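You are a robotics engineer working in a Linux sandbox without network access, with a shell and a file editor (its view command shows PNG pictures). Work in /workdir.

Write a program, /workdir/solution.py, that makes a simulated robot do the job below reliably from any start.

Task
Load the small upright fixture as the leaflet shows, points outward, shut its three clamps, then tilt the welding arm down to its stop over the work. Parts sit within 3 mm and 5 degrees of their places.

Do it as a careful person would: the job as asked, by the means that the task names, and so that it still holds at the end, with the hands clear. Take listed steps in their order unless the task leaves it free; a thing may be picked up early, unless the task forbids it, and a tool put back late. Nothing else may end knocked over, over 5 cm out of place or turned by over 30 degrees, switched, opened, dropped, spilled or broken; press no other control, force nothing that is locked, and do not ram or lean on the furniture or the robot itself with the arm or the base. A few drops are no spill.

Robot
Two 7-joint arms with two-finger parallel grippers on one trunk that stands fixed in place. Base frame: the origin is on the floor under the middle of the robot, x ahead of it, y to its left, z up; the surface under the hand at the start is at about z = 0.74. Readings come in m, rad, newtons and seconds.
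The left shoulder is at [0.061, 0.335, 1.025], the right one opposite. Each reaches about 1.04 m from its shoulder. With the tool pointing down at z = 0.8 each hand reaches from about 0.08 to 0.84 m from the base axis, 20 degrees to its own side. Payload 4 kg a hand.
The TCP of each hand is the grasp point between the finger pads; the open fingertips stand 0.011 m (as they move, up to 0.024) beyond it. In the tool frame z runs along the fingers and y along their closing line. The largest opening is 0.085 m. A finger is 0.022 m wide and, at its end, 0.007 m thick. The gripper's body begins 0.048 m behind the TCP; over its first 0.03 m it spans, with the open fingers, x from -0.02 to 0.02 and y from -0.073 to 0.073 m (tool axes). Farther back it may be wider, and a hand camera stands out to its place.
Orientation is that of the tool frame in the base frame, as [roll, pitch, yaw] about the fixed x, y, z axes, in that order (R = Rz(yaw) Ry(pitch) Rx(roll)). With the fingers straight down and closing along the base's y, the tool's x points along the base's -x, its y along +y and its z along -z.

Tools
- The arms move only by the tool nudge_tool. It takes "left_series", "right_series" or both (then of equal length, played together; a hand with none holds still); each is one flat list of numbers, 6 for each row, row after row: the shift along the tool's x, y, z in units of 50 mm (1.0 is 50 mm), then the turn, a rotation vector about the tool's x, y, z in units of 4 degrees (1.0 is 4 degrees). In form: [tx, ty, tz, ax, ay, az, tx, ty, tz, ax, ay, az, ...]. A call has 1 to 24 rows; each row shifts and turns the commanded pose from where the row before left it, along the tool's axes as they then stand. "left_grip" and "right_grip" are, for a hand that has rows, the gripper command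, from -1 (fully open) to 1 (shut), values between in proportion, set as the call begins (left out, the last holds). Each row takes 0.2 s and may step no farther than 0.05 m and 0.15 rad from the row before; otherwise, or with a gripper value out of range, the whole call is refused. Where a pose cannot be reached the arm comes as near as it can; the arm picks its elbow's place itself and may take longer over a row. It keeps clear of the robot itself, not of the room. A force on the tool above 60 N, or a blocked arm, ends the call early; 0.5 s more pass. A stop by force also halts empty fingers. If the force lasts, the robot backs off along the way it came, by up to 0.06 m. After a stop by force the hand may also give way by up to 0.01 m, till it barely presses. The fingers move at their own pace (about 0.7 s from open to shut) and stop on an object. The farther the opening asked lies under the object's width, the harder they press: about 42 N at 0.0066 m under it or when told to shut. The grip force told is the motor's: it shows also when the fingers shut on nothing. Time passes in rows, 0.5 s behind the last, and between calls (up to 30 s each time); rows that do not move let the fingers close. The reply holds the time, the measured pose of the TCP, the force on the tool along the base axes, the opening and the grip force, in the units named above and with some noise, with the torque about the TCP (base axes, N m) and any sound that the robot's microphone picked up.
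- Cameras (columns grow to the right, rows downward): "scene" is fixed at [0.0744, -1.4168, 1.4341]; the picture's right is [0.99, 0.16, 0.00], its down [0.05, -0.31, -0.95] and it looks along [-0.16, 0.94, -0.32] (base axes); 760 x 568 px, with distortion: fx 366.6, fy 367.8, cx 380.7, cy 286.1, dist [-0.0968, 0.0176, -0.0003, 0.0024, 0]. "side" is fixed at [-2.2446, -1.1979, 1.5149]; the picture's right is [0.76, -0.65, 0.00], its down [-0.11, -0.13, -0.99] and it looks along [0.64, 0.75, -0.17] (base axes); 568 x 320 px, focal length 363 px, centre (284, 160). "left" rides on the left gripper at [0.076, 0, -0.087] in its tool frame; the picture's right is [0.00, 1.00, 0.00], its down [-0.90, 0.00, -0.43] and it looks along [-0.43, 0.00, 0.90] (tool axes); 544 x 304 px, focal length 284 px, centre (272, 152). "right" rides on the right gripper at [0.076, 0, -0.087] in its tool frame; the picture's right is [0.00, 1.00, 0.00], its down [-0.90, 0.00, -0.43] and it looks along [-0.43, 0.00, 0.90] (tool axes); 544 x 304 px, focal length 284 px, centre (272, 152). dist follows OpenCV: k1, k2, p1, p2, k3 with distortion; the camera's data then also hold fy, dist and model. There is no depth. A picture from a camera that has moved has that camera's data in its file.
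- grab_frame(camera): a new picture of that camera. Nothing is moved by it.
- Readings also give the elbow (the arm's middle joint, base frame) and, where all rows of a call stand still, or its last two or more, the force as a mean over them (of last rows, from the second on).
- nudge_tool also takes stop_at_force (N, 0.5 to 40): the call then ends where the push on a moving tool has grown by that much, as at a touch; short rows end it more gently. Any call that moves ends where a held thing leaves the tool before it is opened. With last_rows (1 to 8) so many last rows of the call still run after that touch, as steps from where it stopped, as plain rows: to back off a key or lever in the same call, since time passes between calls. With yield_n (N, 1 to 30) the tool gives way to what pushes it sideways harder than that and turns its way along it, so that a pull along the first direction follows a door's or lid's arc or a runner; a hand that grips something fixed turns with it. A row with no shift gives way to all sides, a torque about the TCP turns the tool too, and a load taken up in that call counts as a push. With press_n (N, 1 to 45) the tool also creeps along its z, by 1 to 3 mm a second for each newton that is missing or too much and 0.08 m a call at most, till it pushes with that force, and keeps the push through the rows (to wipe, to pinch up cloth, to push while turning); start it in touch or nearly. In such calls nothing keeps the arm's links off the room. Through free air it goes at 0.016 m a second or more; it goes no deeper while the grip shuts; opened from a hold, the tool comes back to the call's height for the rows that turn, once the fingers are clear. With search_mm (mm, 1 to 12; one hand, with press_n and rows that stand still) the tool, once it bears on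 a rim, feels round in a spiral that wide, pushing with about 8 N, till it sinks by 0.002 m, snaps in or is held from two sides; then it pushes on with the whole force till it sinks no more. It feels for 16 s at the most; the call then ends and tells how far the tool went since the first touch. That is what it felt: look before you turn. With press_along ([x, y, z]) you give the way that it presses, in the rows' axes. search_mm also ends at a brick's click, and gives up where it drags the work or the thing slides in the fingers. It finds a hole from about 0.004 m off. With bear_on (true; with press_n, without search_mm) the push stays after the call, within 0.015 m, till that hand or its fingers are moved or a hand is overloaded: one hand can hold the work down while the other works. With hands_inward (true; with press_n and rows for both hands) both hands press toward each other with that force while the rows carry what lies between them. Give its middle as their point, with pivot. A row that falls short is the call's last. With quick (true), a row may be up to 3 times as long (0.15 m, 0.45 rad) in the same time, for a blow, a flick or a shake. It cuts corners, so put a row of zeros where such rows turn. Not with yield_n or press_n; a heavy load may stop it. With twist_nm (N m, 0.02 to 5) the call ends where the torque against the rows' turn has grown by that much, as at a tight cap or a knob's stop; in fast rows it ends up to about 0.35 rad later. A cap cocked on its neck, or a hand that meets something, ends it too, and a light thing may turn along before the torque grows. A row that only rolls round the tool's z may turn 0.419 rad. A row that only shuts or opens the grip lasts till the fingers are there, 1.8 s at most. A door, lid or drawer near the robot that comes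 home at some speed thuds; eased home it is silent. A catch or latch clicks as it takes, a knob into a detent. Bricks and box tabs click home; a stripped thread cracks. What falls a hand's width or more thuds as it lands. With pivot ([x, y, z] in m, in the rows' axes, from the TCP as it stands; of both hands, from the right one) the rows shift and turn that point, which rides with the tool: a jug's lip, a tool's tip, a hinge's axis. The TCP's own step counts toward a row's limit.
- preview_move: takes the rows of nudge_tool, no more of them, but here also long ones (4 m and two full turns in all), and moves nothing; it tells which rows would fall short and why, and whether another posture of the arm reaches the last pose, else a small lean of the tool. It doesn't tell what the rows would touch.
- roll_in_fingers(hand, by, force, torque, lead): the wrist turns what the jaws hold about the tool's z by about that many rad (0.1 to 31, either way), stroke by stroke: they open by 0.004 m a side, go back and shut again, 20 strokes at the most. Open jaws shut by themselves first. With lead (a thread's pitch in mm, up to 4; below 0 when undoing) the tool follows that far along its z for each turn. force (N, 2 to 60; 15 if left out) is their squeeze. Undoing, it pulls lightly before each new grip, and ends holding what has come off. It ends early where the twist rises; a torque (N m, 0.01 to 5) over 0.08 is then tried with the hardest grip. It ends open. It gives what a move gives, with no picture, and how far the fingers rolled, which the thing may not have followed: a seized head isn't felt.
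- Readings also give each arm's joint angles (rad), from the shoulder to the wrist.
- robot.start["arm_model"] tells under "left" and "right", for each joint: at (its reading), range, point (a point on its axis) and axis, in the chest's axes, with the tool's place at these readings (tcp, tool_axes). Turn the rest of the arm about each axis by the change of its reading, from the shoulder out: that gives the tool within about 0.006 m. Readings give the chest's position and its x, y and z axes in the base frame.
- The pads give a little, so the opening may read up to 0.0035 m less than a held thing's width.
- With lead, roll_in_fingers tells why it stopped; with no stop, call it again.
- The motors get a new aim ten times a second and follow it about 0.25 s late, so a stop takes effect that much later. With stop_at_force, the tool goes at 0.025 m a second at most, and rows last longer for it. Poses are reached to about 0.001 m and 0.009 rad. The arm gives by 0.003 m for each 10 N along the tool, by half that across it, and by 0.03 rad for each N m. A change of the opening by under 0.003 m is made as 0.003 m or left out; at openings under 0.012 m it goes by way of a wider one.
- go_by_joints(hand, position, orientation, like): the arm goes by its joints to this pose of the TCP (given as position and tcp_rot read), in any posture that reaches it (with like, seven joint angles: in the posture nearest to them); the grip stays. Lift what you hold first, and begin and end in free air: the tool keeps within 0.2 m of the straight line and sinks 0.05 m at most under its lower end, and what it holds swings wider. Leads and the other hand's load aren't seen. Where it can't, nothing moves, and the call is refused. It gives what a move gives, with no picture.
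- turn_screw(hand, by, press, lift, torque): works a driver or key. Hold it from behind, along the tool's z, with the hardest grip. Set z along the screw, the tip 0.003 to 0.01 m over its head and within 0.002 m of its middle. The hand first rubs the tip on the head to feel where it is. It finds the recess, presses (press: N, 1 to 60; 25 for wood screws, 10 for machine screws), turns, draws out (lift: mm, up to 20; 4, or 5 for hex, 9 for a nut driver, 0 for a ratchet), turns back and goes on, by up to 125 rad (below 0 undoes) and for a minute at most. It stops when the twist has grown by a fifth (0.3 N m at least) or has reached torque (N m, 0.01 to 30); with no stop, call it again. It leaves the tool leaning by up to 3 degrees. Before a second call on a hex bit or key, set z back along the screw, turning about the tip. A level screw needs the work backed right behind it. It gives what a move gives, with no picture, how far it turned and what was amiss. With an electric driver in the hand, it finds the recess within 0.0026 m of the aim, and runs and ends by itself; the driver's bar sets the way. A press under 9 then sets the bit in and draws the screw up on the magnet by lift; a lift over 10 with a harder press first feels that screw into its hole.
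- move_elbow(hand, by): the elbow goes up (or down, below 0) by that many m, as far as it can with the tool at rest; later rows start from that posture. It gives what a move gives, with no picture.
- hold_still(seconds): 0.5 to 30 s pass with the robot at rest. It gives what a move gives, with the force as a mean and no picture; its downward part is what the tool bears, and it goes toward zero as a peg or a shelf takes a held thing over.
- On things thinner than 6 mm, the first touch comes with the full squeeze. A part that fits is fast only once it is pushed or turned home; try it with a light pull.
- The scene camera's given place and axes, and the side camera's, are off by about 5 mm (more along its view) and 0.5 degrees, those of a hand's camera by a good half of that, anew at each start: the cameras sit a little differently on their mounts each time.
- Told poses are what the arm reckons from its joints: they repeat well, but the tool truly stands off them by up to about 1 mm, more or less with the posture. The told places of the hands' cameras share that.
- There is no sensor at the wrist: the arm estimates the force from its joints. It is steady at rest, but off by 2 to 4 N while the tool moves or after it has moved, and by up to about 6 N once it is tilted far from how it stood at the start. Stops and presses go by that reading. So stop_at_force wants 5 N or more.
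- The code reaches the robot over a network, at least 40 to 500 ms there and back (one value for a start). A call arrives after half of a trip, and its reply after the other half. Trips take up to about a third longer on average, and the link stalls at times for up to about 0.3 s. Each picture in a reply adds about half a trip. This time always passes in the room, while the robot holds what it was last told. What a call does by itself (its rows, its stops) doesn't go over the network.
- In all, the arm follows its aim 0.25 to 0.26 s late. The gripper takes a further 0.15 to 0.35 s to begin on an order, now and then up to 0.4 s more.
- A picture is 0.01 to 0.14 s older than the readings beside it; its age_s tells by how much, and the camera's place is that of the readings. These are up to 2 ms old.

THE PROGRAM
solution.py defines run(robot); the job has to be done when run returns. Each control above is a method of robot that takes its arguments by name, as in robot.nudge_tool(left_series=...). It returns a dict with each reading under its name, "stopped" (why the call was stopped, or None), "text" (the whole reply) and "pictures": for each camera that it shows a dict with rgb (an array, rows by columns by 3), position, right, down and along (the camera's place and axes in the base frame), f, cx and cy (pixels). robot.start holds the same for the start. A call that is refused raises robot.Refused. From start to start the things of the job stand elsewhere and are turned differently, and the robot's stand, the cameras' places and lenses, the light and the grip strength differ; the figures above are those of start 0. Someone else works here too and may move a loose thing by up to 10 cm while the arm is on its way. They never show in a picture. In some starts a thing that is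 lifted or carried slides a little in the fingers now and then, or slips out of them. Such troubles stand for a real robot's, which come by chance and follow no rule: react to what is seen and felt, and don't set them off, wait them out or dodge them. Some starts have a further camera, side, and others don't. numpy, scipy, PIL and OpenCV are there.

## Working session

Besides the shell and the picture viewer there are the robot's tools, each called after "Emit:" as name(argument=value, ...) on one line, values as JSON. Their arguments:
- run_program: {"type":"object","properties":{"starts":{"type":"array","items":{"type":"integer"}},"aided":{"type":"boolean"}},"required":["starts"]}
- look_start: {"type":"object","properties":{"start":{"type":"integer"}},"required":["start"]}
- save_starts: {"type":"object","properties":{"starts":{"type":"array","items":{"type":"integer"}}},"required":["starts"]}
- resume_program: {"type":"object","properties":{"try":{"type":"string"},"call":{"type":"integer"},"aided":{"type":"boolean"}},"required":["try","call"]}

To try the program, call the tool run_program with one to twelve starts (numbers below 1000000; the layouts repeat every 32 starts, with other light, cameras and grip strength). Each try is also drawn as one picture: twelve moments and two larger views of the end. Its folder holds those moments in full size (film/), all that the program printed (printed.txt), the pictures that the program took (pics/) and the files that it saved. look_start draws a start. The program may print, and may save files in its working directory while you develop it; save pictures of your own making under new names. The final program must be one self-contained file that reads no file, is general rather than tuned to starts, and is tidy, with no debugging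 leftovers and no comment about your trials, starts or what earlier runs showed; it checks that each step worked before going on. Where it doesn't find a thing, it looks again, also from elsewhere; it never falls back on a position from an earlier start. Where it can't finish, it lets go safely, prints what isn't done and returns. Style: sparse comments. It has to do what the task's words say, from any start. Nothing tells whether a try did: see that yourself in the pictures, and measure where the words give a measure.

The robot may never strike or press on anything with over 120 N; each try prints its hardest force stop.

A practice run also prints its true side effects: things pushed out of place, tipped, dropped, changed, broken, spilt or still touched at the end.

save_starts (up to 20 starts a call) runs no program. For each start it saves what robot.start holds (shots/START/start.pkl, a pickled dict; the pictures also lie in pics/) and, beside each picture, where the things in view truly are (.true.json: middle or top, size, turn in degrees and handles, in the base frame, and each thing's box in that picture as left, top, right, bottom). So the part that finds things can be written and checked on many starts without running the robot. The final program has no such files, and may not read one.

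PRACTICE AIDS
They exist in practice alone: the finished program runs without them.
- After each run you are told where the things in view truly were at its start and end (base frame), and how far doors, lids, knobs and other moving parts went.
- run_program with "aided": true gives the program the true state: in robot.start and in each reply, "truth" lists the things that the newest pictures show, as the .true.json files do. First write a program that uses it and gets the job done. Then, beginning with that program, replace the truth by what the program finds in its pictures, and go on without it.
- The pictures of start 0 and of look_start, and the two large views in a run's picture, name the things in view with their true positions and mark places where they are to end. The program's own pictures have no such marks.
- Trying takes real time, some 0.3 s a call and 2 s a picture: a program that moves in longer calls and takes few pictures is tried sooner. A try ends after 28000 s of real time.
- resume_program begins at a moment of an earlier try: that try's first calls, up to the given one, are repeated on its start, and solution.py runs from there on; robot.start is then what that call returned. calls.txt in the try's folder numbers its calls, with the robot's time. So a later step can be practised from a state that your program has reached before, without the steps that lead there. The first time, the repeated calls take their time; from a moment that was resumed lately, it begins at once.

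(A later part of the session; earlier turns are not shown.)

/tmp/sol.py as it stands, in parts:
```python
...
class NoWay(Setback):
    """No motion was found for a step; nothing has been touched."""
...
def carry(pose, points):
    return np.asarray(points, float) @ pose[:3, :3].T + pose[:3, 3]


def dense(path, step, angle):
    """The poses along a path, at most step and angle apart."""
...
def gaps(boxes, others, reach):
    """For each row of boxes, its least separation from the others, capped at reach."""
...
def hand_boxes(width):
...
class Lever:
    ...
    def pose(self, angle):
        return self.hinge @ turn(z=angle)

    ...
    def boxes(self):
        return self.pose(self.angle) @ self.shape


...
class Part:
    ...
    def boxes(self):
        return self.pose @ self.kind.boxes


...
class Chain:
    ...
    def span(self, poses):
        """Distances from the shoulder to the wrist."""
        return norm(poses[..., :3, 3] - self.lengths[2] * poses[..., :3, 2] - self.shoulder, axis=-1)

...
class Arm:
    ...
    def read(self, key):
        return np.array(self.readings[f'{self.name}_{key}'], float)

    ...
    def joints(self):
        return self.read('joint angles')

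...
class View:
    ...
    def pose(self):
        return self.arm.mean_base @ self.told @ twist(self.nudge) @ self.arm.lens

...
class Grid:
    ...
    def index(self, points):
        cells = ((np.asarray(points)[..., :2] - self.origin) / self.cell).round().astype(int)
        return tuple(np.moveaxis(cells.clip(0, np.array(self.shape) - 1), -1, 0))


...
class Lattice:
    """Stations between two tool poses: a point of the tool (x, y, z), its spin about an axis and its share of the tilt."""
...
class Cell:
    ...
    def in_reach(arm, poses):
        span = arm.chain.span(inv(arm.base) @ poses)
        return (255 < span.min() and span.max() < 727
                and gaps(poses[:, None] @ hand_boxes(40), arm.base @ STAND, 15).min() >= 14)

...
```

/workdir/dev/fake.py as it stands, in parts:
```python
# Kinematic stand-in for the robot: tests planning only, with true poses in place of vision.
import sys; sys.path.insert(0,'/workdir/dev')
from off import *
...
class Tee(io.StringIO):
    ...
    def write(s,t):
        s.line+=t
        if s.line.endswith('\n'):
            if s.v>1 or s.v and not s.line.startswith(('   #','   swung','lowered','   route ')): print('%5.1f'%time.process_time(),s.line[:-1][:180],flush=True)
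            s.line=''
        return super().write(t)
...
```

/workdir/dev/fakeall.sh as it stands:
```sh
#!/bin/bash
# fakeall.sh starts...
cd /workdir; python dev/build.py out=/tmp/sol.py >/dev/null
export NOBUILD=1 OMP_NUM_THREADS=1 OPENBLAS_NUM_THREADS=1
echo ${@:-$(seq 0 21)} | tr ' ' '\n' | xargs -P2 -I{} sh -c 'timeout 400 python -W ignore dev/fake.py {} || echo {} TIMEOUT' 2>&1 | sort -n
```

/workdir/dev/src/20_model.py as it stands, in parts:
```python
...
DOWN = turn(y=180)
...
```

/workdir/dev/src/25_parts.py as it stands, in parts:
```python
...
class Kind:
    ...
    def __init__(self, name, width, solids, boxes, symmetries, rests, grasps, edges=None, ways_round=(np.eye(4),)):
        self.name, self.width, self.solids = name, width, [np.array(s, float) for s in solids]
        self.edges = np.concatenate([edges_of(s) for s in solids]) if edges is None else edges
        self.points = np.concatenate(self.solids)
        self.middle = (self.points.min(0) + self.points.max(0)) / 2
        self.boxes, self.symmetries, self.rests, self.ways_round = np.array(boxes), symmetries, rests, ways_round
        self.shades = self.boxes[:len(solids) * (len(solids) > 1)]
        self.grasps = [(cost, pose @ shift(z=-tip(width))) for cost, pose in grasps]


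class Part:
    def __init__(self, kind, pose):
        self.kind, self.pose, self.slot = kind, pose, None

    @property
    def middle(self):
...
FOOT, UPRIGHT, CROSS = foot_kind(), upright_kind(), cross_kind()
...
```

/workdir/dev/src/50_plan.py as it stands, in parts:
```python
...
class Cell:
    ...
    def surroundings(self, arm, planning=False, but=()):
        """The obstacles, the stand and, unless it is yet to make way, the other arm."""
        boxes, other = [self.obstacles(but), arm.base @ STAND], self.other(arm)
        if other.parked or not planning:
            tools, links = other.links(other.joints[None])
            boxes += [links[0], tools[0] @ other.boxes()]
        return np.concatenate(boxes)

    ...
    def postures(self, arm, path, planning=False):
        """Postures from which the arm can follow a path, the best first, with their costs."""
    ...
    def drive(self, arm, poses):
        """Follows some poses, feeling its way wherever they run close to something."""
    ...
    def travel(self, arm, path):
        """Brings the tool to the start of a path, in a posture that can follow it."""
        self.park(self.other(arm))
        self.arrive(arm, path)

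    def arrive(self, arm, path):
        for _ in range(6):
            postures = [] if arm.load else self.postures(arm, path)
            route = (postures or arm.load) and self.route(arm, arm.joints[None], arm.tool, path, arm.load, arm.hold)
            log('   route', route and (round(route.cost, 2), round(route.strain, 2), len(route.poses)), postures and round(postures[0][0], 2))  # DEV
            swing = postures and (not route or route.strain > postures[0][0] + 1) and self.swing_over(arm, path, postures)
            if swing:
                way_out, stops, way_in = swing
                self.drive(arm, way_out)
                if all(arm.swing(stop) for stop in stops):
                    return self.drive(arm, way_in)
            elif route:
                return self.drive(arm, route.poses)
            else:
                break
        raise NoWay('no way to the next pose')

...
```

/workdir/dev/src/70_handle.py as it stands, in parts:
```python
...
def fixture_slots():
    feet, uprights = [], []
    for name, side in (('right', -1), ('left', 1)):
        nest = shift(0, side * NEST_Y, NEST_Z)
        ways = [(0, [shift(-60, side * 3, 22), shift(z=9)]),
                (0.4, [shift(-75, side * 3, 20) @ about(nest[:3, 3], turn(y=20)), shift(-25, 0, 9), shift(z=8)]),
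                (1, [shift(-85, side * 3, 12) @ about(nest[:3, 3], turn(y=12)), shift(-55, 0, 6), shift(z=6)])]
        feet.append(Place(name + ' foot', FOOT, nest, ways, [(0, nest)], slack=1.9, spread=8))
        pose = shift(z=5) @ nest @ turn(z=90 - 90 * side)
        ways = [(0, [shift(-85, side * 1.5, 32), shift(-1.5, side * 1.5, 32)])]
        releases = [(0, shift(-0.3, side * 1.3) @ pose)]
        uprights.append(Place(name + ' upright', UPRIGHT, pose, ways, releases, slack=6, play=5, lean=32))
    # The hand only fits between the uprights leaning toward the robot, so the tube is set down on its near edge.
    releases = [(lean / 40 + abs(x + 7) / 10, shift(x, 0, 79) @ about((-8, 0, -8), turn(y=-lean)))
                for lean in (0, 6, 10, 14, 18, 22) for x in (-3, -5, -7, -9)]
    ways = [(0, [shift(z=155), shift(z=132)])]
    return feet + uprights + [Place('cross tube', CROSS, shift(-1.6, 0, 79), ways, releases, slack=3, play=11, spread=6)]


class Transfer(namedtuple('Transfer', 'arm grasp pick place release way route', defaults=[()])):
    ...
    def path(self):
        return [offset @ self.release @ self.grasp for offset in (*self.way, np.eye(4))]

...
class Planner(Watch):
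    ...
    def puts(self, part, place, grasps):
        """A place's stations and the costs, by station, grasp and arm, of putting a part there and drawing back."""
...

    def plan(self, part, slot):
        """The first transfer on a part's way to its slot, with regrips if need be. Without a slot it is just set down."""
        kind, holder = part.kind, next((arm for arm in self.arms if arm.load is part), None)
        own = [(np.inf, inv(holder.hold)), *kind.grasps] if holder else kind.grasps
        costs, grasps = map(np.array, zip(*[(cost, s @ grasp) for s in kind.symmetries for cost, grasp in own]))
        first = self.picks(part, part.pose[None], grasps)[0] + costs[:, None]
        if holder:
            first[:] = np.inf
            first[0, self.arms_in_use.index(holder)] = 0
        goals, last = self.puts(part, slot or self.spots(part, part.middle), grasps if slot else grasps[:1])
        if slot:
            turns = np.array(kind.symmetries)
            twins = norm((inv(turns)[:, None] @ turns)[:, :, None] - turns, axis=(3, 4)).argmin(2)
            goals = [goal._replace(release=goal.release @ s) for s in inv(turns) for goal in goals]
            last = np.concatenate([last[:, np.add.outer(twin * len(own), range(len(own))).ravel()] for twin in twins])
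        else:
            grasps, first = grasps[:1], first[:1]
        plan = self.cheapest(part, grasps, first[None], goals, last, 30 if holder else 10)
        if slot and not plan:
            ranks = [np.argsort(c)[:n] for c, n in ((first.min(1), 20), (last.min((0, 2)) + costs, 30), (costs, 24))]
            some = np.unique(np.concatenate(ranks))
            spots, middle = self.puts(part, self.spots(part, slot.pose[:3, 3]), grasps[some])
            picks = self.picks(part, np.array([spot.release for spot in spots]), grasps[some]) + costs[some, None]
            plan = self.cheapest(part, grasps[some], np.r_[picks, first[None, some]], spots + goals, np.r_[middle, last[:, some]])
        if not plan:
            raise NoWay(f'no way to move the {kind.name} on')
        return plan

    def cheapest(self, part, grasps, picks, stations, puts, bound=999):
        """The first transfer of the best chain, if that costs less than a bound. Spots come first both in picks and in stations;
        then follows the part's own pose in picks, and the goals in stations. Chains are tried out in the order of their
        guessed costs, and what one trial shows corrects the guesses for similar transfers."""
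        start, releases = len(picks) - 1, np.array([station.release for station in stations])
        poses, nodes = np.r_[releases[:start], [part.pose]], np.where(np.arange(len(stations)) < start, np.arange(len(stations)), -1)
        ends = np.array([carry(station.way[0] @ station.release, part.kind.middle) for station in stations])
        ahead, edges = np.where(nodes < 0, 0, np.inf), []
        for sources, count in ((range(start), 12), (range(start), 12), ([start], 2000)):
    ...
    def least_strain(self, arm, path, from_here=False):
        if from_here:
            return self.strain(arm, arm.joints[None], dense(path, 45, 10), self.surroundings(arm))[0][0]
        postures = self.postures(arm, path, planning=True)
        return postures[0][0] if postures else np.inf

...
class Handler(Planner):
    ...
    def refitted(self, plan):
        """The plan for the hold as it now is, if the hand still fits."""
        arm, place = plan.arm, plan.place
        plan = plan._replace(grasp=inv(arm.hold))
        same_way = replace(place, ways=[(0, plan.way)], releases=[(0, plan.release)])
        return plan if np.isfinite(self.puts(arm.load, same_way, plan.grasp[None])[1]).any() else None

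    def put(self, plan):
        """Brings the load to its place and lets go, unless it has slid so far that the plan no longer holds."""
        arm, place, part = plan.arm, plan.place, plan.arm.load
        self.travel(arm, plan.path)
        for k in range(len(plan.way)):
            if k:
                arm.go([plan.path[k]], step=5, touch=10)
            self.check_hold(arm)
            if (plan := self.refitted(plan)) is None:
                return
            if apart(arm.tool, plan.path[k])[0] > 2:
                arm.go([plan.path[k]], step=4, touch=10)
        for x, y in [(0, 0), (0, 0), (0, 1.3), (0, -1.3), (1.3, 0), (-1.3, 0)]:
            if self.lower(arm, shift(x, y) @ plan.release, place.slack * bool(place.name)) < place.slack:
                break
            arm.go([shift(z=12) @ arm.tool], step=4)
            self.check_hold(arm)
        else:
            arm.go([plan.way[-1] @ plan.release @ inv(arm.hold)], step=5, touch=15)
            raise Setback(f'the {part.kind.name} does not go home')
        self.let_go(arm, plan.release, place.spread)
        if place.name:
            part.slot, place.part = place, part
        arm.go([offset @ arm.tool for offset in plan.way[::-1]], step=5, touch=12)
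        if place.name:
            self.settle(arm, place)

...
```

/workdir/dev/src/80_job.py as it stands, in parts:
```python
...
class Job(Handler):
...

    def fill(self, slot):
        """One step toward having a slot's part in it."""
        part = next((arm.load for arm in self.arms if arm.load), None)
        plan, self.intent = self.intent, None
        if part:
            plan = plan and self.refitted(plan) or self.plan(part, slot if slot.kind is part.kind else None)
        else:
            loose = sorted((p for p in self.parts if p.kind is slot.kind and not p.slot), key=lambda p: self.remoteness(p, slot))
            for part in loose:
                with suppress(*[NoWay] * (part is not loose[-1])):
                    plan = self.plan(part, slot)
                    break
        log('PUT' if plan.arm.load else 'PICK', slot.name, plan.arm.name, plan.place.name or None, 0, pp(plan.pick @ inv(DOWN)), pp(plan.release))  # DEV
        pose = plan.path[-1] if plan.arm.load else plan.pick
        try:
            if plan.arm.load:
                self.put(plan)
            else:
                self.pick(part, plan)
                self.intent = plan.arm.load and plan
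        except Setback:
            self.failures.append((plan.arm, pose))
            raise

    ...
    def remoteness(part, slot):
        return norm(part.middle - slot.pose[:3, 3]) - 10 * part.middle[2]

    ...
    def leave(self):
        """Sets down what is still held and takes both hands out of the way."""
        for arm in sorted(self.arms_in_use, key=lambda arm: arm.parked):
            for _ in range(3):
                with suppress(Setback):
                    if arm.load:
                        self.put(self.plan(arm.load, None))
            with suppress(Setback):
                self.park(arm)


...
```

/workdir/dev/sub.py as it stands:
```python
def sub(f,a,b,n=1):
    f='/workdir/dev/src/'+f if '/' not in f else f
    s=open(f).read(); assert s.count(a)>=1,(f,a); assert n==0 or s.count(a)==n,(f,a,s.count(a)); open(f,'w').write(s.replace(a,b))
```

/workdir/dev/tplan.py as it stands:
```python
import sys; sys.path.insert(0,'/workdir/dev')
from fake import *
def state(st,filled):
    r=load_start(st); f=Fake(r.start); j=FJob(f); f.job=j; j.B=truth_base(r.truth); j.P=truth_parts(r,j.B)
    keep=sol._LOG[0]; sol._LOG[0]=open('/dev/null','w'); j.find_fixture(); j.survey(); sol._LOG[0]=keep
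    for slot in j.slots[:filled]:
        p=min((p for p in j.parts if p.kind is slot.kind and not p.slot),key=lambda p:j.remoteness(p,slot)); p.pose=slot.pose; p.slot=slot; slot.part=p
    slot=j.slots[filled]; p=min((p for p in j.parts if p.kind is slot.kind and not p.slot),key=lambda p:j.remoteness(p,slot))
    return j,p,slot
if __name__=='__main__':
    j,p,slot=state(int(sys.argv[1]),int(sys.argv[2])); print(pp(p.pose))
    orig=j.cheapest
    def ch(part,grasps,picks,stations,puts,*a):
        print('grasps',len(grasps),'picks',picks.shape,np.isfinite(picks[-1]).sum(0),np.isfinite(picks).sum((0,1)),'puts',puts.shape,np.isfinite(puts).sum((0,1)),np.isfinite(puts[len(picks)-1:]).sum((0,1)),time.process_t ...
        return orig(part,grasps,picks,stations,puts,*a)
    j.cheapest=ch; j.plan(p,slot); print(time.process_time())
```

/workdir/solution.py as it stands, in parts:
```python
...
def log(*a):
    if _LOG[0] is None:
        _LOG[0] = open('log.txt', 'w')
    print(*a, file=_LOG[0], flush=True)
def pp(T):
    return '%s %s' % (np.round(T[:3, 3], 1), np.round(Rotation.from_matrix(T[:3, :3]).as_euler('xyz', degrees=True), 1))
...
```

```bash
cd /workdir && export OMP_NUM_THREADS=1 OPENBLAS_NUM_THREADS=1 && cat > /tmp/e.py <<'EOF'
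import sys,re; sys.path.insert(0,'/workdir/dev')
from sub import sub
s=open('/workdir/dev/src/70_handle.py').read()
a=s.index("    def plan(self, part, slot):"); b=s.index("    def cheapest(")
s=s[:a]+'''    def plan(self, part, slot):
        """The first transfer on a part's way to its slot, with regrips if need be. Without a slot it is just set down."""
        kind, holder = part.kind, next((arm for arm in self.arms if arm.load is part), None)
        costs, grasps = kind.every_grasp([(np.inf, inv(holder.hold))] if holder else [])
        first = self.picks(part, part.pose[None], grasps)[0] + costs[:, None]
        if holder:
            first[:] = np.inf
            first[0, self.arms_in_use.index(holder)] = 0
        some = np.argsort(first.min(1))[:1 if holder else 20]
        if not slot:
            return self.cheapest(part, grasps[some], first[None, some], *self.puts(part, self.spots(part, part.middle), grasps[some]))
        goals, last = self.puts(part, slot, grasps)
        turns, count = np.array(kind.symmetries), len(grasps) // len(kind.symmetries)
        twins = norm((inv(turns)[:, None] @ turns)[:, :, None] - turns, axis=(3, 4)).argmin(2)
        goals = [goal._replace(release=goal.release @ s) for s in inv(turns) for goal in goals]
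        last = np.concatenate([last[:, np.add.outer(twin * count, range(count)).ravel()] for twin in twins])
        if direct := self.cheapest(part, grasps, first[None], goals, last, 30 if holder else 10):
            return direct
        some = np.unique(np.r_[some, np.argsort(last.min((0, 2)) + costs)[:30], np.argsort(costs)[:24]])
        spots, middle = self.puts(part, self.spots(part, slot.pose[:3, 3]), grasps[some])
        picks = self.picks(part, np.array([spot.release for spot in spots]), grasps[some]) + costs[some, None]
        return self.cheapest(part, grasps[some], np.r_[picks, first[None, some]], spots + goals, np.r_[middle, last[:, some]])

    def hemmed_in(self, slot):
        """The loose parts of other kinds that the hand could hardly get at once a slot is filled."""
        loose = [part for part in self.parts if not part.slot and part.kind is not slot.kind]
        self.parts.append(Part(slot.kind, slot.pose))
        costs = [self.picks(part, part.pose[None], part.kind.every_grasp()[1]).min() for part in loose]
        log('   hemmed', np.array(costs))  # DEV
        self.parts.pop()
        return [part for part, cost in zip(loose, costs) if cost > 1.8]

'''+s[b:]
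open('/workdir/dev/src/70_handle.py','w').write(s)
sub('25_parts.py',"""for cost, pose in grasps]

""",'''for cost, pose in grasps]

    def every_grasp(self, more=()):
        """The costs and the poses of its grasps, and some more, under each of its symmetries."""
        costs, poses = zip(*[(cost, s @ pose) for s in self.symmetries for cost, pose in (*more, *self.grasps)])
        return np.array(costs), np.array(poses)

''')
s=open('/workdir/dev/src/80_job.py').read()
a=s.index("    def fill(self, slot):"); b=s.index("        log('PUT' if")
s=s[:a]+'''    def next_transfer(self, slot):
        """The part to be moved for a slot's sake, and its transfer."""
        held = [arm.load for arm in self.arms if arm.load]
        loose = sorted((p for p in self.parts if p.kind is slot.kind and not p.slot), key=lambda p: self.remoteness(p, slot))
        intent, self.intent = self.intent, None
        if held and intent and (plan := self.refitted(intent)):
            return held[0], plan
        if held:
            wishes = [(held[0], slot)] * (held[0].kind is slot.kind) + [(held[0], None)]
        else:
            wishes = [(part, None) for part in self.hemmed_in(slot) if slot.kind is UPRIGHT] + [(part, slot) for part in loose]
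        for part, goal in wishes:
            if plan := self.plan(part, goal):
                return part, plan
        raise NoWay(f'no way to move the {slot.kind.name} on')

    def fill(self, slot):
        """One step toward having a slot's part in it."""
        part, plan = self.next_transfer(slot)
'''+s[b:]
s=s.replace("""                    if arm.load:
                        self.put(self.plan(arm.load, None))""","""                    if arm.load and (plan := self.plan(arm.load, None)):
                        self.put(plan)""")
open('/workdir/dev/src/80_job.py','w').write(s)
EOF
python /tmp/e.py; timeout 500 python -W ignore dev/fake.py 0 -v | grep -v trial | tail -32
```

```text
 82.2    hemmed [0.25]
 83.6    chain 12 [('right', array([ -0., -76.,  35.]), 6.5)]
 83.6 PICK right upright right right upright 0 [134.  180.  161.6] [ 0.  0. -0.] [ -0.3 -76.5  34.8] [  0.   0. 180.]
 84.1 PUT right upright right right upright 0 [134.  180.  161.6] [ 0.  0. -0.] [ -0.3 -76.5  34.8] [  0.   0. 180.]
load the right upright: no way to the next pose
 85.1 SETBACK no way to the next pose
 93.8    chain 101 [('right', array([140., 180.,   0.]), 1.6), ('left', array([ -0., -76.,  35.]), 8.1)]
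 93.8 PUT right upright right None 0 [134.  180.  176.6] [-0.  0. -0.] [140. 180.   0.] [  0.   0. 180.]
 93.9    hemmed [0.25]
 96.5    chain 37 [('left', array([ -0., -76.,  35.]), 7.3)]
 96.5 PICK right upright left right upright 0 [134.  180.  161.6] [ 0.  0. -0.] [ -0.3 -76.5  34.8] [  0.   0. 180.]
100.3 PUT right upright left right upright 0 [134.  180.  161.6] [ 0.  0. -0.] [ -0.3 -76.5  34.8] [  0.   0. 180.]
101.4 slot right upright [-0.3 -1.3  0. ] 0.0
101.5    hemmed [0.25]
108.6    chain 51 [('left', array([-20., 260.,   0.]), 6.8), ('left', array([-0., 76., 35.]), 3.4)]
108.6 PICK left upright left None 0 [ 20.2 284.2  28.5] [ -0. -28. 178.] [-20. 260.   0.] [ 0.  0. 30.]
112.3 PUT left upright left None 0 [ 20.2 284.2  28.5] [ -0. -28. 178.] [-20. 260.   0.] [ 0.  0. 30.]
113.3    hemmed [0.25]
113.4    chain 10 [('left', array([-0., 76., 35.]), 3.8)]
113.5 PICK left upright left left upright 0 [-25.2 257.  161.6] [ 0.  0. 30.] [-0.3 76.5 34.8] [0. 0. 0.]
116.9 PUT left upright left left upright 0 [-25.2 257.  161.6] [ 0.  0. 30.] [-0.3 76.5 34.8] [0. 0. 0.]
117.1 slot left upright [-0.3  1.3  0. ] 0.0
117.1    hemmed []
126.8    chain 92 [('left', array([-11.,   0.,  81.]), 8.4)]
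126.8 PICK cross tube left cross tube 0 [-116.  -119.3   33.2] [  0.   8. -90.] [-10.6   0.   81.4] [  0.  22. 180.]
129.2 PUT cross tube left cross tube 0 [-116.  -119.3   33.2] [  0.   8. -90.] [-10.6   0.   81.4] [  0.  22. 180.]
131.1 slot cross tube [-8.98 -0.    0.  ] 0.0
132.7 slot cross tube [-8.98 -0.    0.  ] 0.0
132.7 slot left upright [-0.3  1.3  0. ] 0.0
132.7 slot right upright [-0.3 -1.3  0. ] 0.0
136.4 felt 57.99999999999984
0 parts 5 t=867 calls=385 swings=74 pics=77 cpu=137 r_ l> l_ l> l_ l_ l> ! r> ! r> ! l> l_ l> l> 
```

```bash
cd /workdir && export OMP_NUM_THREADS=1 OPENBLAS_NUM_THREADS=1 && timeout 500 python -W ignore dev/fake.py 0 -v -v > /tmp/f0.txt; grep -v "trial\|swung\|lowered" /tmp/f0.txt | grep -n "PICK\|PUT\|SETB\|route\|chain" | sed -n '20,75p' | cut -c1-170
```

```text
84: 36.9    chain 241 [('left', array([-132., -108.,    0.]), 9.7), ('left', array([ 0., 75., 30.]), 8.5)]
85: 36.9 PICK left foot left None 0 [ 142.5 -227.2   32.9] [  0.  32. 168.] [-132. -108.    0.] [ 0.  0. 90.]
86: 37.7    route (2.71, 0.81, 6) 1.27
90: 37.9    route (1.31, 0.58, 2) 0.73
97: 38.0 PUT left foot left None 0 [ 142.5 -227.2   32.9] [  0.  32. 168.] [-132. -108.    0.] [ 0.  0. 90.]
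98: 38.8    route (5.69, 0.11, 9) []
113: 41.5    chain 24 [('left', array([ 0., 75., 30.]), 7.7)]
114: 41.5 PICK left foot left left foot 0 [-132.   -97.6   32.2] [-0. 40. 90.] [ 0.  75.2 29.8] [   0.    0. -180.]
115: 42.7    route None 0.77
121: 43.4    route (0.9, 0.35, 6) 0.72
129: 43.4 PUT left foot left left foot 0 [-132.   -97.6   32.2] [-0. 40. 90.] [ 0.  75.2 29.8] [   0.    0. -180.]
130: 44.4    route (4.31, 0.25, 9) []
141: 45.8    chain 25 [('left', array([-116.,  -92.,   10.]), 6.2)]
142: 45.8 PICK right upright left None 0 [-75.  -52.   26.4] [  0.   0. -90.] [-116.  -92.   10.] [ 0.  0. -0.]
143: 46.5    route (2.01, 0.24, 15) 0.79
148: 47.2    route (1.46, 0.23, 6) 0.87
156: 47.3 PUT right upright left None 0 [-75.  -52.   26.4] [  0.   0. -90.] [-116.  -92.   10.] [ 0.  0. -0.]
157: 47.4    route (1.12, 0.0, 2) []
168: 53.8    chain 33 [('left', array([140., 180.,   0.]), 5.5), ('left', array([ -0., -76.,  35.]), 6.0)]
169: 53.8 PICK right upright left None 0 [ 13.2 228.8  28.5] [-0. 28.  2.] [140. 180.   0.] [  0.   0. -60.]
170: 55.3    route None 1.39
178: 56.6    route (2.06, 0.78, 6) 1.16
186: 56.7 PUT right upright left None 0 [ 13.2 228.8  28.5] [-0. 28.  2.] [140. 180.   0.] [  0.   0. -60.]
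187: 57.1    route (3.78, 0.78, 10) []
200: 58.9    chain 10 [('left', array([ -0., -76.,  35.]), 6.3)]
201: 58.9 PICK right upright left right upright 0 [143.  174.8 161.6] [  0.   0. 120.] [ -0.3 -76.5  34.8] [  0.   0. 180.]
202: 59.3    route (2.82, 0.56, 12) 0.81
208: 59.6    route (1.25, 0.56, 3) 0.35
216: 59.6 PUT right upright left right upright 0 [143.  174.8 161.6] [  0.   0. 120.] [ -0.3 -76.5  34.8] [  0.   0. 180.]
217: 61.6    route None []
219: 61.6 SETBACK no way to the next pose
220: 69.1    chain 47 [('left', array([140., 180.,   0.]), 3.4), ('right', array([ -0., -76.,  35.]), 5.8)]
221: 69.1 PUT right upright left None 0 [143.  174.8 176.6] [  0.  -0. 120.] [140. 180.   0.] [  0.   0. 180.]
222: 69.2    route (1.72, 0.45, 9) []
234: 70.7    chain 10 [('right', array([ -0., -76.,  35.]), 5.8)]
235: 70.7 PICK right upright right right upright 0 [134.  180.  161.6] [ 0.  0. -0.] [ -0.3 -76.5  34.8] [  0.   0. 180.]
236: 72.5    route None 1.44
242: 74.9    route None 1.01
250: 75.3    route (1.11, 0.37, 3) 0.41
258: 75.3 PUT right upright right right upright 0 [134.  180.  161.6] [ 0.  0. -0.] [ -0.3 -76.5  34.8] [  0.   0. 180.]
259: 76.5    route None []
261: 76.5 SETBACK no way to the next pose
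262: 85.5    chain 101 [('right', array([140., 180.,   0.]), 1.6), ('left', array([ -0., -76.,  35.]), 8.1)]
263: 85.5 PUT right upright right None 0 [134.  180.  176.6] [-0.  0.  0.] [140. 180.   0.] [  0.   0. 180.]
264: 85.5    route (0.2, 0.0, 3) []
275: 87.0    chain 12 [('right', array([ -0., -76.,  35.]), 6.5)]
276: 87.0 PICK right upright right right upright 0 [134.  180.  161.6] [ 0.  0. -0.] [ -0.3 -76.5  34.8] [  0.   0. 180.]
277: 87.2    route (0.9, 0.37, 2) 0.41
281: 87.4    route (1.06, 0.37, 3) 0.42
289: 87.5 PUT right upright right right upright 0 [134.  180.  161.6] [ 0.  0. -0.] [ -0.3 -76.5  34.8] [  0.   0. 180.]
290: 88.5    route None []
292: 88.5 SETBACK no way to the next pose
293: 97.2    chain 101 [('right', array([140., 180.,   0.]), 1.6), ('left', array([ -0., -76.,  35.]), 8.1)]
294: 97.2 PUT right upright right None 0 [134.  180.  176.6] [-0.  0. -0.] [140. 180.   0.] [  0.   0. 180.]
295: 97.2    route (0.2, 0.0, 3) []
307:100.1    chain 37 [('left', array([ -0., -76.,  35.]), 7.3)]
```

```bash
cd /workdir && export OMP_NUM_THREADS=1 OPENBLAS_NUM_THREADS=1 && cat > /tmp/e.py <<'EOF'
import sys,re; sys.path.insert(0,'/workdir/dev')
from sub import sub
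sub('70_handle.py',"""        plan = plan._replace(grasp=inv(arm.hold))
        same_way = replace(place, ways=[(0, plan.way)], releases=[(0, plan.release)])
        return plan if np.isfinite(self.puts(arm.load, same_way, plan.grasp[None])[1]).any() else None
""",'''        route = [arm.tool, *(pose @ inv(arm.hold @ plan.grasp) for pose in plan.route[1:])]
        plan = plan._replace(grasp=inv(arm.hold), route=route)
        same_way = replace(place, ways=[(0, plan.way)], releases=[(0, plan.release)])
        return plan if np.isfinite(self.puts(arm.load, same_way, plan.grasp[None])[1]).any() else None

    def passable(self, plan):
        """Whether the arm, as it now stands with its load, can go a plan's route and path."""
        arm = plan.arm
        gap = gaps(dense(plan.route, 10, 3)[:, None] @ arm.boxes(), self.surroundings(arm), 9)
        return gap.min() > min(3, gap[0] - 1, gap[-1] - 1) and self.least_strain(arm, [*plan.route, *plan.path], True) < np.inf
''')
sub('70_handle.py',"""        self.travel(arm, plan.path)
        for k""","""        self.drive(arm, plan.route)
        for k""")
sub('80_job.py',"(plan := self.refitted(intent)):","(plan := self.refitted(intent)) and self.passable(plan):")
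sub('50_plan.py',"""            postures = [] if arm.load else self.postures(arm, path)
            route = (postures or arm.load) and self.route(arm, arm.joints[None], arm.tool, path, arm.load, arm.hold)
""","""            postures = self.postures(arm, path)
            route = postures and self.route(arm, arm.joints[None], arm.tool, path)
""")
sub('50_plan.py','"""Brings the tool to the start','"""Brings an empty hand to the start')
EOF
python /tmp/e.py; dev/fakeall.sh 0 1 2 3 4 5
```

```text
Still running in the background as job /tmp/bash_jobs.1000/0c8cded57608 (pid 4615).
```

```bash
cat /tmp/bash_jobs.1000/0c8cded57608/stdout; ps aux | grep fake.py | head; uptime
```

```text
agent     4623  0.0  0.0   3660  2412 ?        S    14:15   0:00 xargs -P2 -I{} sh -c timeout 400 python -W ignore dev/fake.py {} || echo {} TIMEOUT
agent     4763  0.0  0.1   5260  4196 ?        S    14:26   0:00 sh -c timeout 400 python -W ignore dev/fake.py 5 || echo 5 TIMEOUT
agent     4764  0.0  0.0   7696  3244 ?        S    14:26   0:00 timeout 400 python -W ignore dev/fake.py 5
agent     4852  0.0  0.0   4320  2680 ?        S    14:30   0:00 grep fake.py
 14:30:38 up  3:36,  0 users,  load average: 1.08, 1.55, 1.34
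```

```bash
cd /workdir && export OMP_NUM_THREADS=1 OPENBLAS_NUM_THREADS=1 && kill -- -$(cat /tmp/bash_jobs.1000/0c8cded57608/pid); (timeout 150 python -W ignore dev/fake.py 5 -v -v > /tmp/f5.txt &) ; timeout 150 python -W ignore dev/fake.py 1 -v -v > /tmp/f1.txt; for f in /tmp/f1.txt /tmp/f5.txt; do grep -v "trial\|swung\|lowered" $f | grep "PICK\|PUT\|SETB\|chain\|parts" | head -40 | cut -c1-170; done
```

```text
 13.2    chain 64 [('right', array([-100., -188.,    0.]), 8.8), ('left', array([  0., -75.,  30.]), 7.0)]
 13.2 PICK right foot right None 0 [ 164.9 -127.1   33.1] [   0.   22. -170.] [-100. -188.    0.] [  0.   0. 120.]
 16.2 PUT right foot right None 0 [ 164.9 -127.1   33.1] [   0.   22. -170.] [-100. -188.    0.] [  0.   0. 120.]
 16.9    chain 12 [('left', array([  0., -75.,  30.]), 6.9)]
 16.9 PICK right foot left right foot 0 [-105.7 -178.2   31.5] [  0.  45. 120.] [  0.  -75.2  29.8] [   0.    0. -180.]
 21.5 PUT right foot left right foot 0 [-105.7 -178.2   31.5] [  0.  45. 120.] [  0.  -75.2  29.8] [   0.    0. -180.]
 41.6    chain 200 [('right', array([-100., -204.,    0.]), 5.5), ('left', array([ 0., 75., 30.]), 11.0)]
 41.6 PICK left foot right None 0 [ -28.8 -257.9   32.9] [ -0.  32. -53.] [-100. -204.    0.] [ 0.  0. 30.]
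 45.7 PUT left foot right None 0 [ -28.8 -257.9   32.9] [ -0.  32. -53.] [-100. -204.    0.] [ 0.  0. 30.]
 47.0    chain 21 [('left', array([ 0., 75., 30.]), 9.8)]
 47.0 PICK left foot left left foot 0 [-105.2 -195.    32.2] [  0.  40. 120.] [ 0.  75.2 29.8] [ 0.  0. 90.]
 53.1 PUT left foot left left foot 0 [-105.2 -195.    32.2] [  0.  40. 120.] [ 0.  75.2 29.8] [ 0.  0. 90.]
 66.8    chain 110 [('right', array([-116.,  -92.,    0.]), 11.4), ('left', array([ -0., -76.,  35.]), 3.7)]
 66.8 PICK right upright right None 0 [ 22.1 211.6  28.5] [-0. 28.  3.] [-116.  -92.    0.] [  0.   0. -90.]
 74.1 PUT right upright right None 0 [ 22.1 211.6  28.5] [-0. 28.  3.] [-116.  -92.    0.] [  0.   0. -90.]
 74.4    chain 11 [('left', array([ -0., -76.,  35.]), 4.1)]
 74.4 PICK right upright left right upright 0 [-116.   -98.   161.6] [ 0.  0. 90.] [ -0.3 -76.5  34.8] [  0.   0. 180.]
 76.5 PUT right upright left right upright 0 [-116.   -98.   161.6] [ 0.  0. 90.] [ -0.3 -76.5  34.8] [  0.   0. 180.]
 85.5    chain 94 [('left', array([-20., 260.,   0.]), 4.6), ('left', array([-0., 76., 35.]), 5.0)]
 85.5 PICK left upright left None 0 [  4.6 280.6  28.5] [  0.  28. -13.] [-20. 260.   0.] [  0.   0. -90.]
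 87.1 PUT left upright left None 0 [  4.6 280.6  28.5] [  0.  28. -13.] [-20. 260.   0.] [  0.   0. -90.]
 87.8    chain 10 [('left', array([-0., 76., 35.]), 4.5)]
 87.8 PICK left upright left left upright 0 [-20.  266.  161.6] [  0.   0. -90.] [-0.3 76.5 34.8] [0. 0. 0.]
 89.3 PUT left upright left left upright 0 [-20.  266.  161.6] [  0.   0. -90.] [-0.3 76.5 34.8] [0. 0. 0.]
  7.5    chain 10 [('left', array([  0., -75.,  30.]), 5.5)]
  7.5 PICK right foot left right foot 0 [-118.1 -149.9   31.5] [  0.  45. 153.] [  0.  -75.2  29.8] [0. 0. 0.]
  8.0 PUT right foot left right foot 0 [-118.1 -149.9   31.5] [  0.  45. 153.] [  0.  -75.2  29.8] [0. 0. 0.]
 21.7    chain 104 [('right', array([-100., -204.,    0.]), 5.9), ('left', array([ 0., 75., 30.]), 7.3)]
 21.7 PICK left foot right None 0 [ 188.9 -228.    32.4] [  -0.   11. -111.] [-100. -204.    0.] [  0.   0. -60.]
 22.8 PUT left foot right None 0 [ 188.9 -228.    32.4] [  -0.   11. -111.] [-100. -204.    0.] [  0.   0. -60.]
 26.3    chain 24 [('left', array([ 0., 75., 30.]), 7.8)]
 26.3 PICK left foot left left foot 0 [-105.7 -194.2   31.5] [ -0.  45. 120.] [ 0.  75.2 29.8] [0. 0. 0.]
 31.1 PUT left foot left left foot 0 [-105.7 -194.2   31.5] [ -0.  45. 120.] [ 0.  75.2 29.8] [0. 0. 0.]
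 36.0    chain 27 [('left', array([108., 244.,   0.]), 4.7), ('left', array([ -0., -76.,  35.]), 6.1)]
 36.0 PICK right upright left None 0 [ 36.2 223.   28.5] [ 0. 28.  0.] [108. 244.   0.] [  0.   0. -90.]
 39.7 PUT right upright left None 0 [ 36.2 223.   28.5] [ 0. 28.  0.] [108. 244.   0.] [  0.   0. -90.]
 41.1    chain 10 [('left', array([ -0., -76.,  35.]), 6.2)]
 41.1 PICK right upright left right upright 0 [108.  234.6 161.1] [  0. -12.  90.] [ -0.3 -76.5  34.8] [  0.   0. 180.]
 41.7 PUT right upright left right upright 0 [108.  234.6 161.1] [  0. -12.  90.] [ -0.3 -76.5  34.8] [  0.   0. 180.]
 44.8    chain 21 [('left', array([-20., 260.,   0.]), 4.3), ('left', array([-0., 76., 35.]), 3.8)]
 44.9 PICK left upright left None 0 [-21.8 309.2  28.5] [ -0. -28. 178.] [-20. 260.   0.] [ 0.  0. 30.]
 48.3 PUT left upright left None 0 [-21.8 309.2  28.5] [ -0. -28. 178.] [-20. 260.   0.] [ 0.  0. 30.]
 49.0    chain 10 [('left', array([-0., 76., 35.]), 4.0)]
 49.0 PICK left upright left left upright 0 [-25.2 257.  161.6] [ 0.  0. 30.] [-0.3 76.5 34.8] [0. 0. 0.]
 53.2 PUT left upright left left upright 0 [-25.2 257.  161.6] [ 0.  0. 30.] [-0.3 76.5 34.8] [0. 0. 0.]
```

```bash
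cd /workdir && tail -25 /tmp/f5.txt | cut -c1-190; grep -c trial /tmp/f5.txt
```

```text
 77.1    trial 0 left [-63.3 285.   26.4] [  0.   0. 150.] [-23.4  50.   79. ] [-90.   0.  90.] 8.2 1.8 (0, 1)
 77.1    trial 0 right [ 23.3 235.   26.4] [  0.   0. -30.] [-23.4  50.   79. ] [-90.  -0.  90.] 8.4 1.9 (0, 1)
 77.2    trial 0 left [ 23.3 235.   26.4] [  0.   0. -30.] [-23.4 -50.   79. ] [ 90.   0. -90.] 8.5 4.4 (0, 1)
 77.2    trial 0 right [ 23.3 235.   26.4] [  0.   0. 150.] [-23.4  50.   79. ] [ 90.   0. -90.] 8.5 1.7 (0, 1)
 77.3    trial 0 left [-63.3 285.   26.4] [  0.   0. 150.] [-23.4 -50.   79. ] [ 90.   0. -90.] 8.5 4.4 (0, 1)
 77.3    trial 0 right [-65.  286.   28.7] [  0. -30. -30.] [-25.7  51.9  79. ] [  90.    0. -120.] 8.6 1.6 (0, 1)
 77.4    trial 0 right [-63.3 285.   26.4] [  0.   0. 150.] [-23.4  50.   79. ] [-90.   0.  90.] 8.7 2.3 (0, 1)
 79.3    trial 1 left [-63.3 285.   26.4] [  0.   0. 150.] [-23.4  50.   79. ] [-90.   0.  90.] 10.0 inf (0, 1)
 82.9    trial 1 right [ 23.3 235.   26.4] [  0.   0. 150.] [-23.4  50.   79. ] [ 90.   0. -90.] 10.1 inf (0, 1)
 85.0    trial 1 right [-65.  286.   28.7] [  0. -30. -30.] [-25.7  51.9  79. ] [  90.    0. -120.] 10.3 inf (0, 1)
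 88.7    trial 1 right [ 23.3 235.   26.4] [  0.   0. -30.] [-23.4  50.   79. ] [-90.  -0.  90.] 10.3 inf (0, 1)
 91.1    trial 1 right [-63.3 285.   26.4] [  0.   0. 150.] [-23.4  50.   79. ] [-90.   0.  90.] 11.1 inf (0, 1)
 91.2    trial 0 right [-95.9 135.3  28.7] [ -0. -30. -99.] [-21.7  51.9  79. ] [  90.    0. -120.] 15.1 1.1 (0, 1)
 93.2    trial 1 right [-95.9 135.3  28.7] [ -0. -30. -99.] [-21.7  51.9  79. ] [  90.    0. -120.] 16.3 inf (0, 1)
 93.2    trial 0 left [-63.3 285.   26.4] [  0.   0. -30.] [-23.4 -50.   79. ] [-90.  -0.  90.] 9.8 4.6 (0, 1)
 93.3    trial 0 left [-104.    84.    26.4] [ 0.  0. 81.] [-20.  260.   26.4] [ 0.  0. 60.] 4.2 -0.5 (0, 1)
 95.5    trial 1 right [  5.  303.3  26.4] [   0.    0. -120.] [-23.4  50.   79. ] [ 90.   0. -90.] 9.7 inf (0, 1)
 97.3    trial 1 left [  5.  303.3  26.4] [ 0.  0. 60.] [-23.4  50.   79. ] [-90.   0.  90.] 10.1 inf (0, 1)
 97.4    trial 0 right [  5.  303.3  26.4] [ 0.  0. 60.] [-23.4  50.   79. ] [-90.   0.  90.] 9.4 2.2 (0, 1)
 99.6    trial 1 right [  5.  303.3  26.4] [ 0.  0. 60.] [-23.4  50.   79. ] [-90.   0.  90.] 11.7 inf (0, 1)
101.4    trial 1 left [-45.  216.7  26.4] [   0.    0. -120.] [-23.4 -50.   79. ] [ 90.   0. -90.] 12.6 inf (0, 1)
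103.5    trial 1 left [ 23.3 235.   26.4] [  0.   0. -30.] [-23.4 -50.   79. ] [ 90.   0. -90.] 13.1 inf (0, 1)
105.9    trial 1 left [-63.3 285.   26.4] [  0.   0. 150.] [-23.4 -50.   79. ] [ 90.   0. -90.] 13.2 inf (0, 1)
106.0    trial 0 left [  5.  303.3  26.4] [   0.    0. -120.] [-23.4 -50.   79. ] [-90.  -0.  90.] 10.2 4.6 (0, 1)
106.1    trial 0 right [-45.  216.7  26.4] [   0.    0. -120.] [-23.4  50.   79. ] [-90.  -0.  90.] 10.3 2.8 (0, 1)
117
```

```bash
cd /workdir && grep -n "slot left upright" /tmp/f5.txt | head -1; awk '/slot left upright/{f=1} f' /tmp/f5.txt | head -24 | cut -c1-190; sed -n '/^def fixture_slots/,/^Fit\|^class/p' dev/src_v1/70_handle.py
```

```text
328: 53.3 slot left upright [-0.3  1.3  0. ] 0.0
 53.3 slot left upright [-0.3  1.3  0. ] 0.0
 53.3    hemmed []
 55.5    trial 0 left [-95.9 135.3  28.7] [ -0. -30. -99.] [-25.7  51.9  79. ] [  90.    0. -120.] 5.9 inf [1]
 55.6    trial 0 right [-95.9 135.3  28.7] [ -0. -30. -99.] [-25.7  51.9  79. ] [  90.    0. -120.] 6.3 1.2 (0, 1)
 55.7    trial 0 left [-96.3 132.3  28.8] [  0. -22. -99.] [-25.8 -48.9  79. ] [-90.   0. 112.] 6.5 6.2 (0, 1)
 55.7    trial 0 left [-98.3 120.2  33.2] [  0.   8. -99.] [-19.3  36.7 102.9] [ 22.2   7.4 -87. ] 7.0 -0.0 (0, 1)
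 57.1    trial 1 left [-98.3 120.2  33.2] [  0.   8. -99.] [-19.3  36.7 102.9] [ 22.2   7.4 -87. ] 7.0 inf (0, 1)
 57.1    trial 0 right [-96.3 132.3  28.8] [  0. -22. -99.] [-25.8  48.9  79. ] [  90.    0. -112.] 7.0 0.8 (0, 1)
 59.1    trial 1 right [-95.9 135.3  28.7] [ -0. -30. -99.] [-25.7  51.9  79. ] [  90.    0. -120.] 7.5 inf (0, 1)
 59.2    trial 0 right [-98.3 120.2  33.2] [  0.   8. -99.] [-19.3  36.7 102.9] [ 22.2   7.4 -87. ] 7.4 0.1 (0, 1)
 60.5    trial 1 right [-98.3 120.2  33.2] [  0.   8. -99.] [-19.3  36.7 102.9] [ 22.2   7.4 -87. ] 7.4 inf (0, 1)
 60.5    trial 0 left [-95.2 139.5  33.9] [-0. 15. 81.] [-32.9  56.2  79. ] [-90.   0.  75.] 7.5 5.6 (0, 1)
 60.5    trial 0 left [-98.3 120.2  33.2] [  0.   8. -99.] [-19.3 -36.7 102.9] [-22.2   7.4  87. ] 7.7 -0.2 (0, 1)
 64.0    trial 1 left [-98.3 120.2  33.2] [  0.   8. -99.] [-19.3 -36.7 102.9] [-22.2   7.4  87. ] 7.5 inf (0, 1)
 64.0    trial 0 right [-95.2 139.5  33.9] [-0. 15. 81.] [-32.9  56.2  79. ] [-90.   0.  75.] 7.9 1.0 (0, 1)
 66.0    trial 1 right [-95.2 139.5  33.9] [-0. 15. 81.] [-32.9  56.2  79. ] [-90.   0.  75.] 8.9 inf (0, 1)
 67.7    trial 0 left [-95.9 135.3  28.7] [ -0. -30. -99.] [-25.7  51.9  79. ] [  90.    0. -120.] 5.9 inf [1]
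 67.8    trial 0 right [-95.9 135.3  28.7] [ -0. -30. -99.] [-25.7  51.9  79. ] [  90.    0. -120.] 6.3 1.2 (0, 1)
 67.8    trial 0 left [-95.9 135.3  28.7] [ -0. -30. -99.] [-25.7 -51.9  79. ] [-90.  -0. 120.] 6.6 inf [1]
 67.8    trial 0 right [-95.9 135.3  28.7] [ -0. -30. -99.] [-27.7  51.9  79. ] [  90.    0. -120.] 7.1 1.2 (0, 1)
 69.9    trial 1 right [-95.9 135.3  28.7] [ -0. -30. -99.] [-25.7  51.9  79. ] [  90.    0. -120.] 7.5 inf (0, 1)
 69.9    trial 0 left [-95.9 135.3  28.7] [ -0. -30. -99.] [-27.7  51.9  79. ] [  90.    0. -120.] 8.1 inf [1]
 69.9    trial 0 left [-95.9 135.3  28.7] [ -0. -30. -99.] [-27.7 -51.9  79. ] [-90.  -0. 120.] 8.8 inf [1]
 69.9    trial 0 right [-95.9 135.3  28.7] [ -0. -30. -99.] [-23.7  51.9  79. ] [  90.    0. -120.] 9.7 1.2 (0, 1)
def fixture_slots():
    feet, uprights = [], []
    for name, side in (('right', -1), ('left', 1)):
        nest = shift(0, side * NEST_Y, NEST_Z)
        ways = [(0, [shift(-60, side * 3, 22), shift(z=9)]),
                (0.4, [shift(-75, side * 3, 20) @ about(nest[:3, 3], turn(y=20)), shift(-25, 0, 9), shift(z=8)]),
                (1, [shift(-85, side * 3, 12) @ about(nest[:3, 3], turn(y=12)), shift(-55, 0, 6), shift(z=6)])]
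        feet.append(Place(name + ' foot', FOOT, nest, ways, slack=1.9, spread=8))
        pose = shift(z=5) @ nest @ turn(z=90 - 90 * side)
        ways = [(0, [shift(-85, side * 1.5, 32), shift(-1.5, side * 1.5, 32)])]
        uprights.append(Place(name + ' upright', UPRIGHT, pose, ways, [(0, shift(-0.3, side * 1.3) @ pose)], slack=6))
    # The hand only fits between the uprights leaning toward the robot, so the tube is set down on its near edge.
    releases = [(lean / 40 + abs(x + 7) / 10, shift(x, 0, 79) @ about((-8, 0, -8), turn(y=-lean)))
                for lean in (0, 6, 10, 14, 18, 22) for x in (-3, -5, -7, -9)]
    ways = [(0, [shift(z=155), shift(z=132)])]
    return feet + uprights + [Place('cross tube', CROSS, shift(-1.6, 0, 79), ways, releases, spread=6)]


Fit = namedtuple('Fit', 'cost grasp place release way')
```

```bash
cd /workdir && export OMP_NUM_THREADS=1 OPENBLAS_NUM_THREADS=1 && sed -i 's/slack=3, play=11, spread=6)\]/slack=3, play=11, spread=6, lean=45)]/' dev/src/70_handle.py && cat dev/troute.py; cat > /tmp/t.py <<'EOF'
import sys; sys.path.insert(0,'/workdir/dev')
from tplan import *
j,p,slot=state(5,4); print(pp(p.pose), p.middle)
orig=j.route
class Stop(Exception): pass
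def r(arm,q,start,path,part=None,hold=None,planning=False):
    t=time.process_time(); out=orig(arm,q,start,path,part,hold,planning)
    print('route',arm.name,len(q),pp(start@inv(DOWN)),pp(path[0]@inv(DOWN)),out and out.cost,time.process_time()-t)
    if out is None:
        import pickle
        obstacles=j.surroundings(arm,planning,[part])
        boxes = np.concatenate([hand_boxes(round(part.kind.width)), hold @ part.kind.boxes])
        print('gaps',gaps(np.array([start, path[0]])[:, None] @ boxes, obstacles, 29), j.in_reach(arm,np.array([start, path[0]])),arm.chain.span(inv(arm.base)@np.array([start, path[0]])))
        print('postures at goal',[(round(c,2),qq) for c,qq in j.postures(arm,path,True)][:3]); print(q[:3])
        L=Lattice(start, path[0], carry(hold, part.kind.middle), (0, 0, 1)); print(L.start,L.goal,L.turns,L.tilt,L.levels)
        raise Stop
    return out
j.route=r
try: j.plan(p,slot)
except Stop: pass
EOF
timeout 200 python -W ignore /tmp/t.py | cut -c1-400
```

```text
import sys; sys.path.insert(0,'/workdir/dev')
from fake import *
class Stop(Exception): pass
def capture(st,n=1,pred=lambda r:r is None):
    got=[]
    def mod(j):
        orig=j.route
        def route(*a,**k):
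            t=time.process_time(); r=orig(*a,**k)
            if len(a)>4 and a[4] is not None and pred(r):
                got.append((j,a,k,time.process_time()-t))
                if len(got)>=n: j.route=orig; raise Stop
            return r
        j.route=route
    trial(st,False,mod); sol._LOG[0]=sys.stdout
    return got
if __name__=='__main__':
    j,a,k,t=capture(int(sys.argv[1]))[0]; arm,q,start,path,part,hold=a
    print(t,arm.name,q,pp(start@inv(DOWN)),[pp(p@inv(DOWN)) for p in path])
    print(j.postures(arm,path,True)[:8])
    orig=j.strain
    def strain(arm,q,poses,ob):
        c,e=orig(arm,q,poses,ob); print(pp(poses[0]@inv(DOWN)),pp(poses[-1]@inv(DOWN)),len(c),c.min().round(2),e[np.argmin(c)]); return c,e
    j.strain=strain; j.route(*a,**k)
[-104.   84.   10.] [ 0.  0. -9.] [-104.   84.   10.]
   trial 0 right [-98.3 120.2  33.2] [  0.   8. -99.] [-19.3  36.7 102.9] [ 22.2   7.4 -87. ] 7.0 -0.1 (0, 1)
route right 20 [-98.3 120.2  48.2] [  0.   8. -99.] [-19.3  36.7 257.9] [ 22.2   7.4 -87. ] None 1.2905048269999995
gaps [ 0.99 15.81] True [456.51 453.36]
postures at goal [(0.57, array([-0.01,  0.33, -0.9 ,  1.84,  0.62,  0.8 ,  0.41])), (0.67, array([-0.23,  0.52, -1.34,  1.84,  0.92,  1.  ,  0.15])), (0.68, array([0.68, 0.24, 0.  , 1.84, 0.2 , 0.69, 0.79]))]
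[[ 0.78  0.69  0.    1.83 -0.17  0.52  0.77]
 [ 0.47  0.74 -0.47  1.83  0.45  0.56  0.23]
 [ 0.24  0.87 -0.87  1.83  0.89  0.73 -0.14]]
(-104.0, 84.0, 25.0, 0, 0) (-10.579381910792998, 0.0, 236.4143235838616) [(8.999999999999988, 1)] [  0. -22.   0.] {236.4143235838616, 140.0, 305.0, 50.0, 85.0, 215.0, 25.0, 415.0}
```

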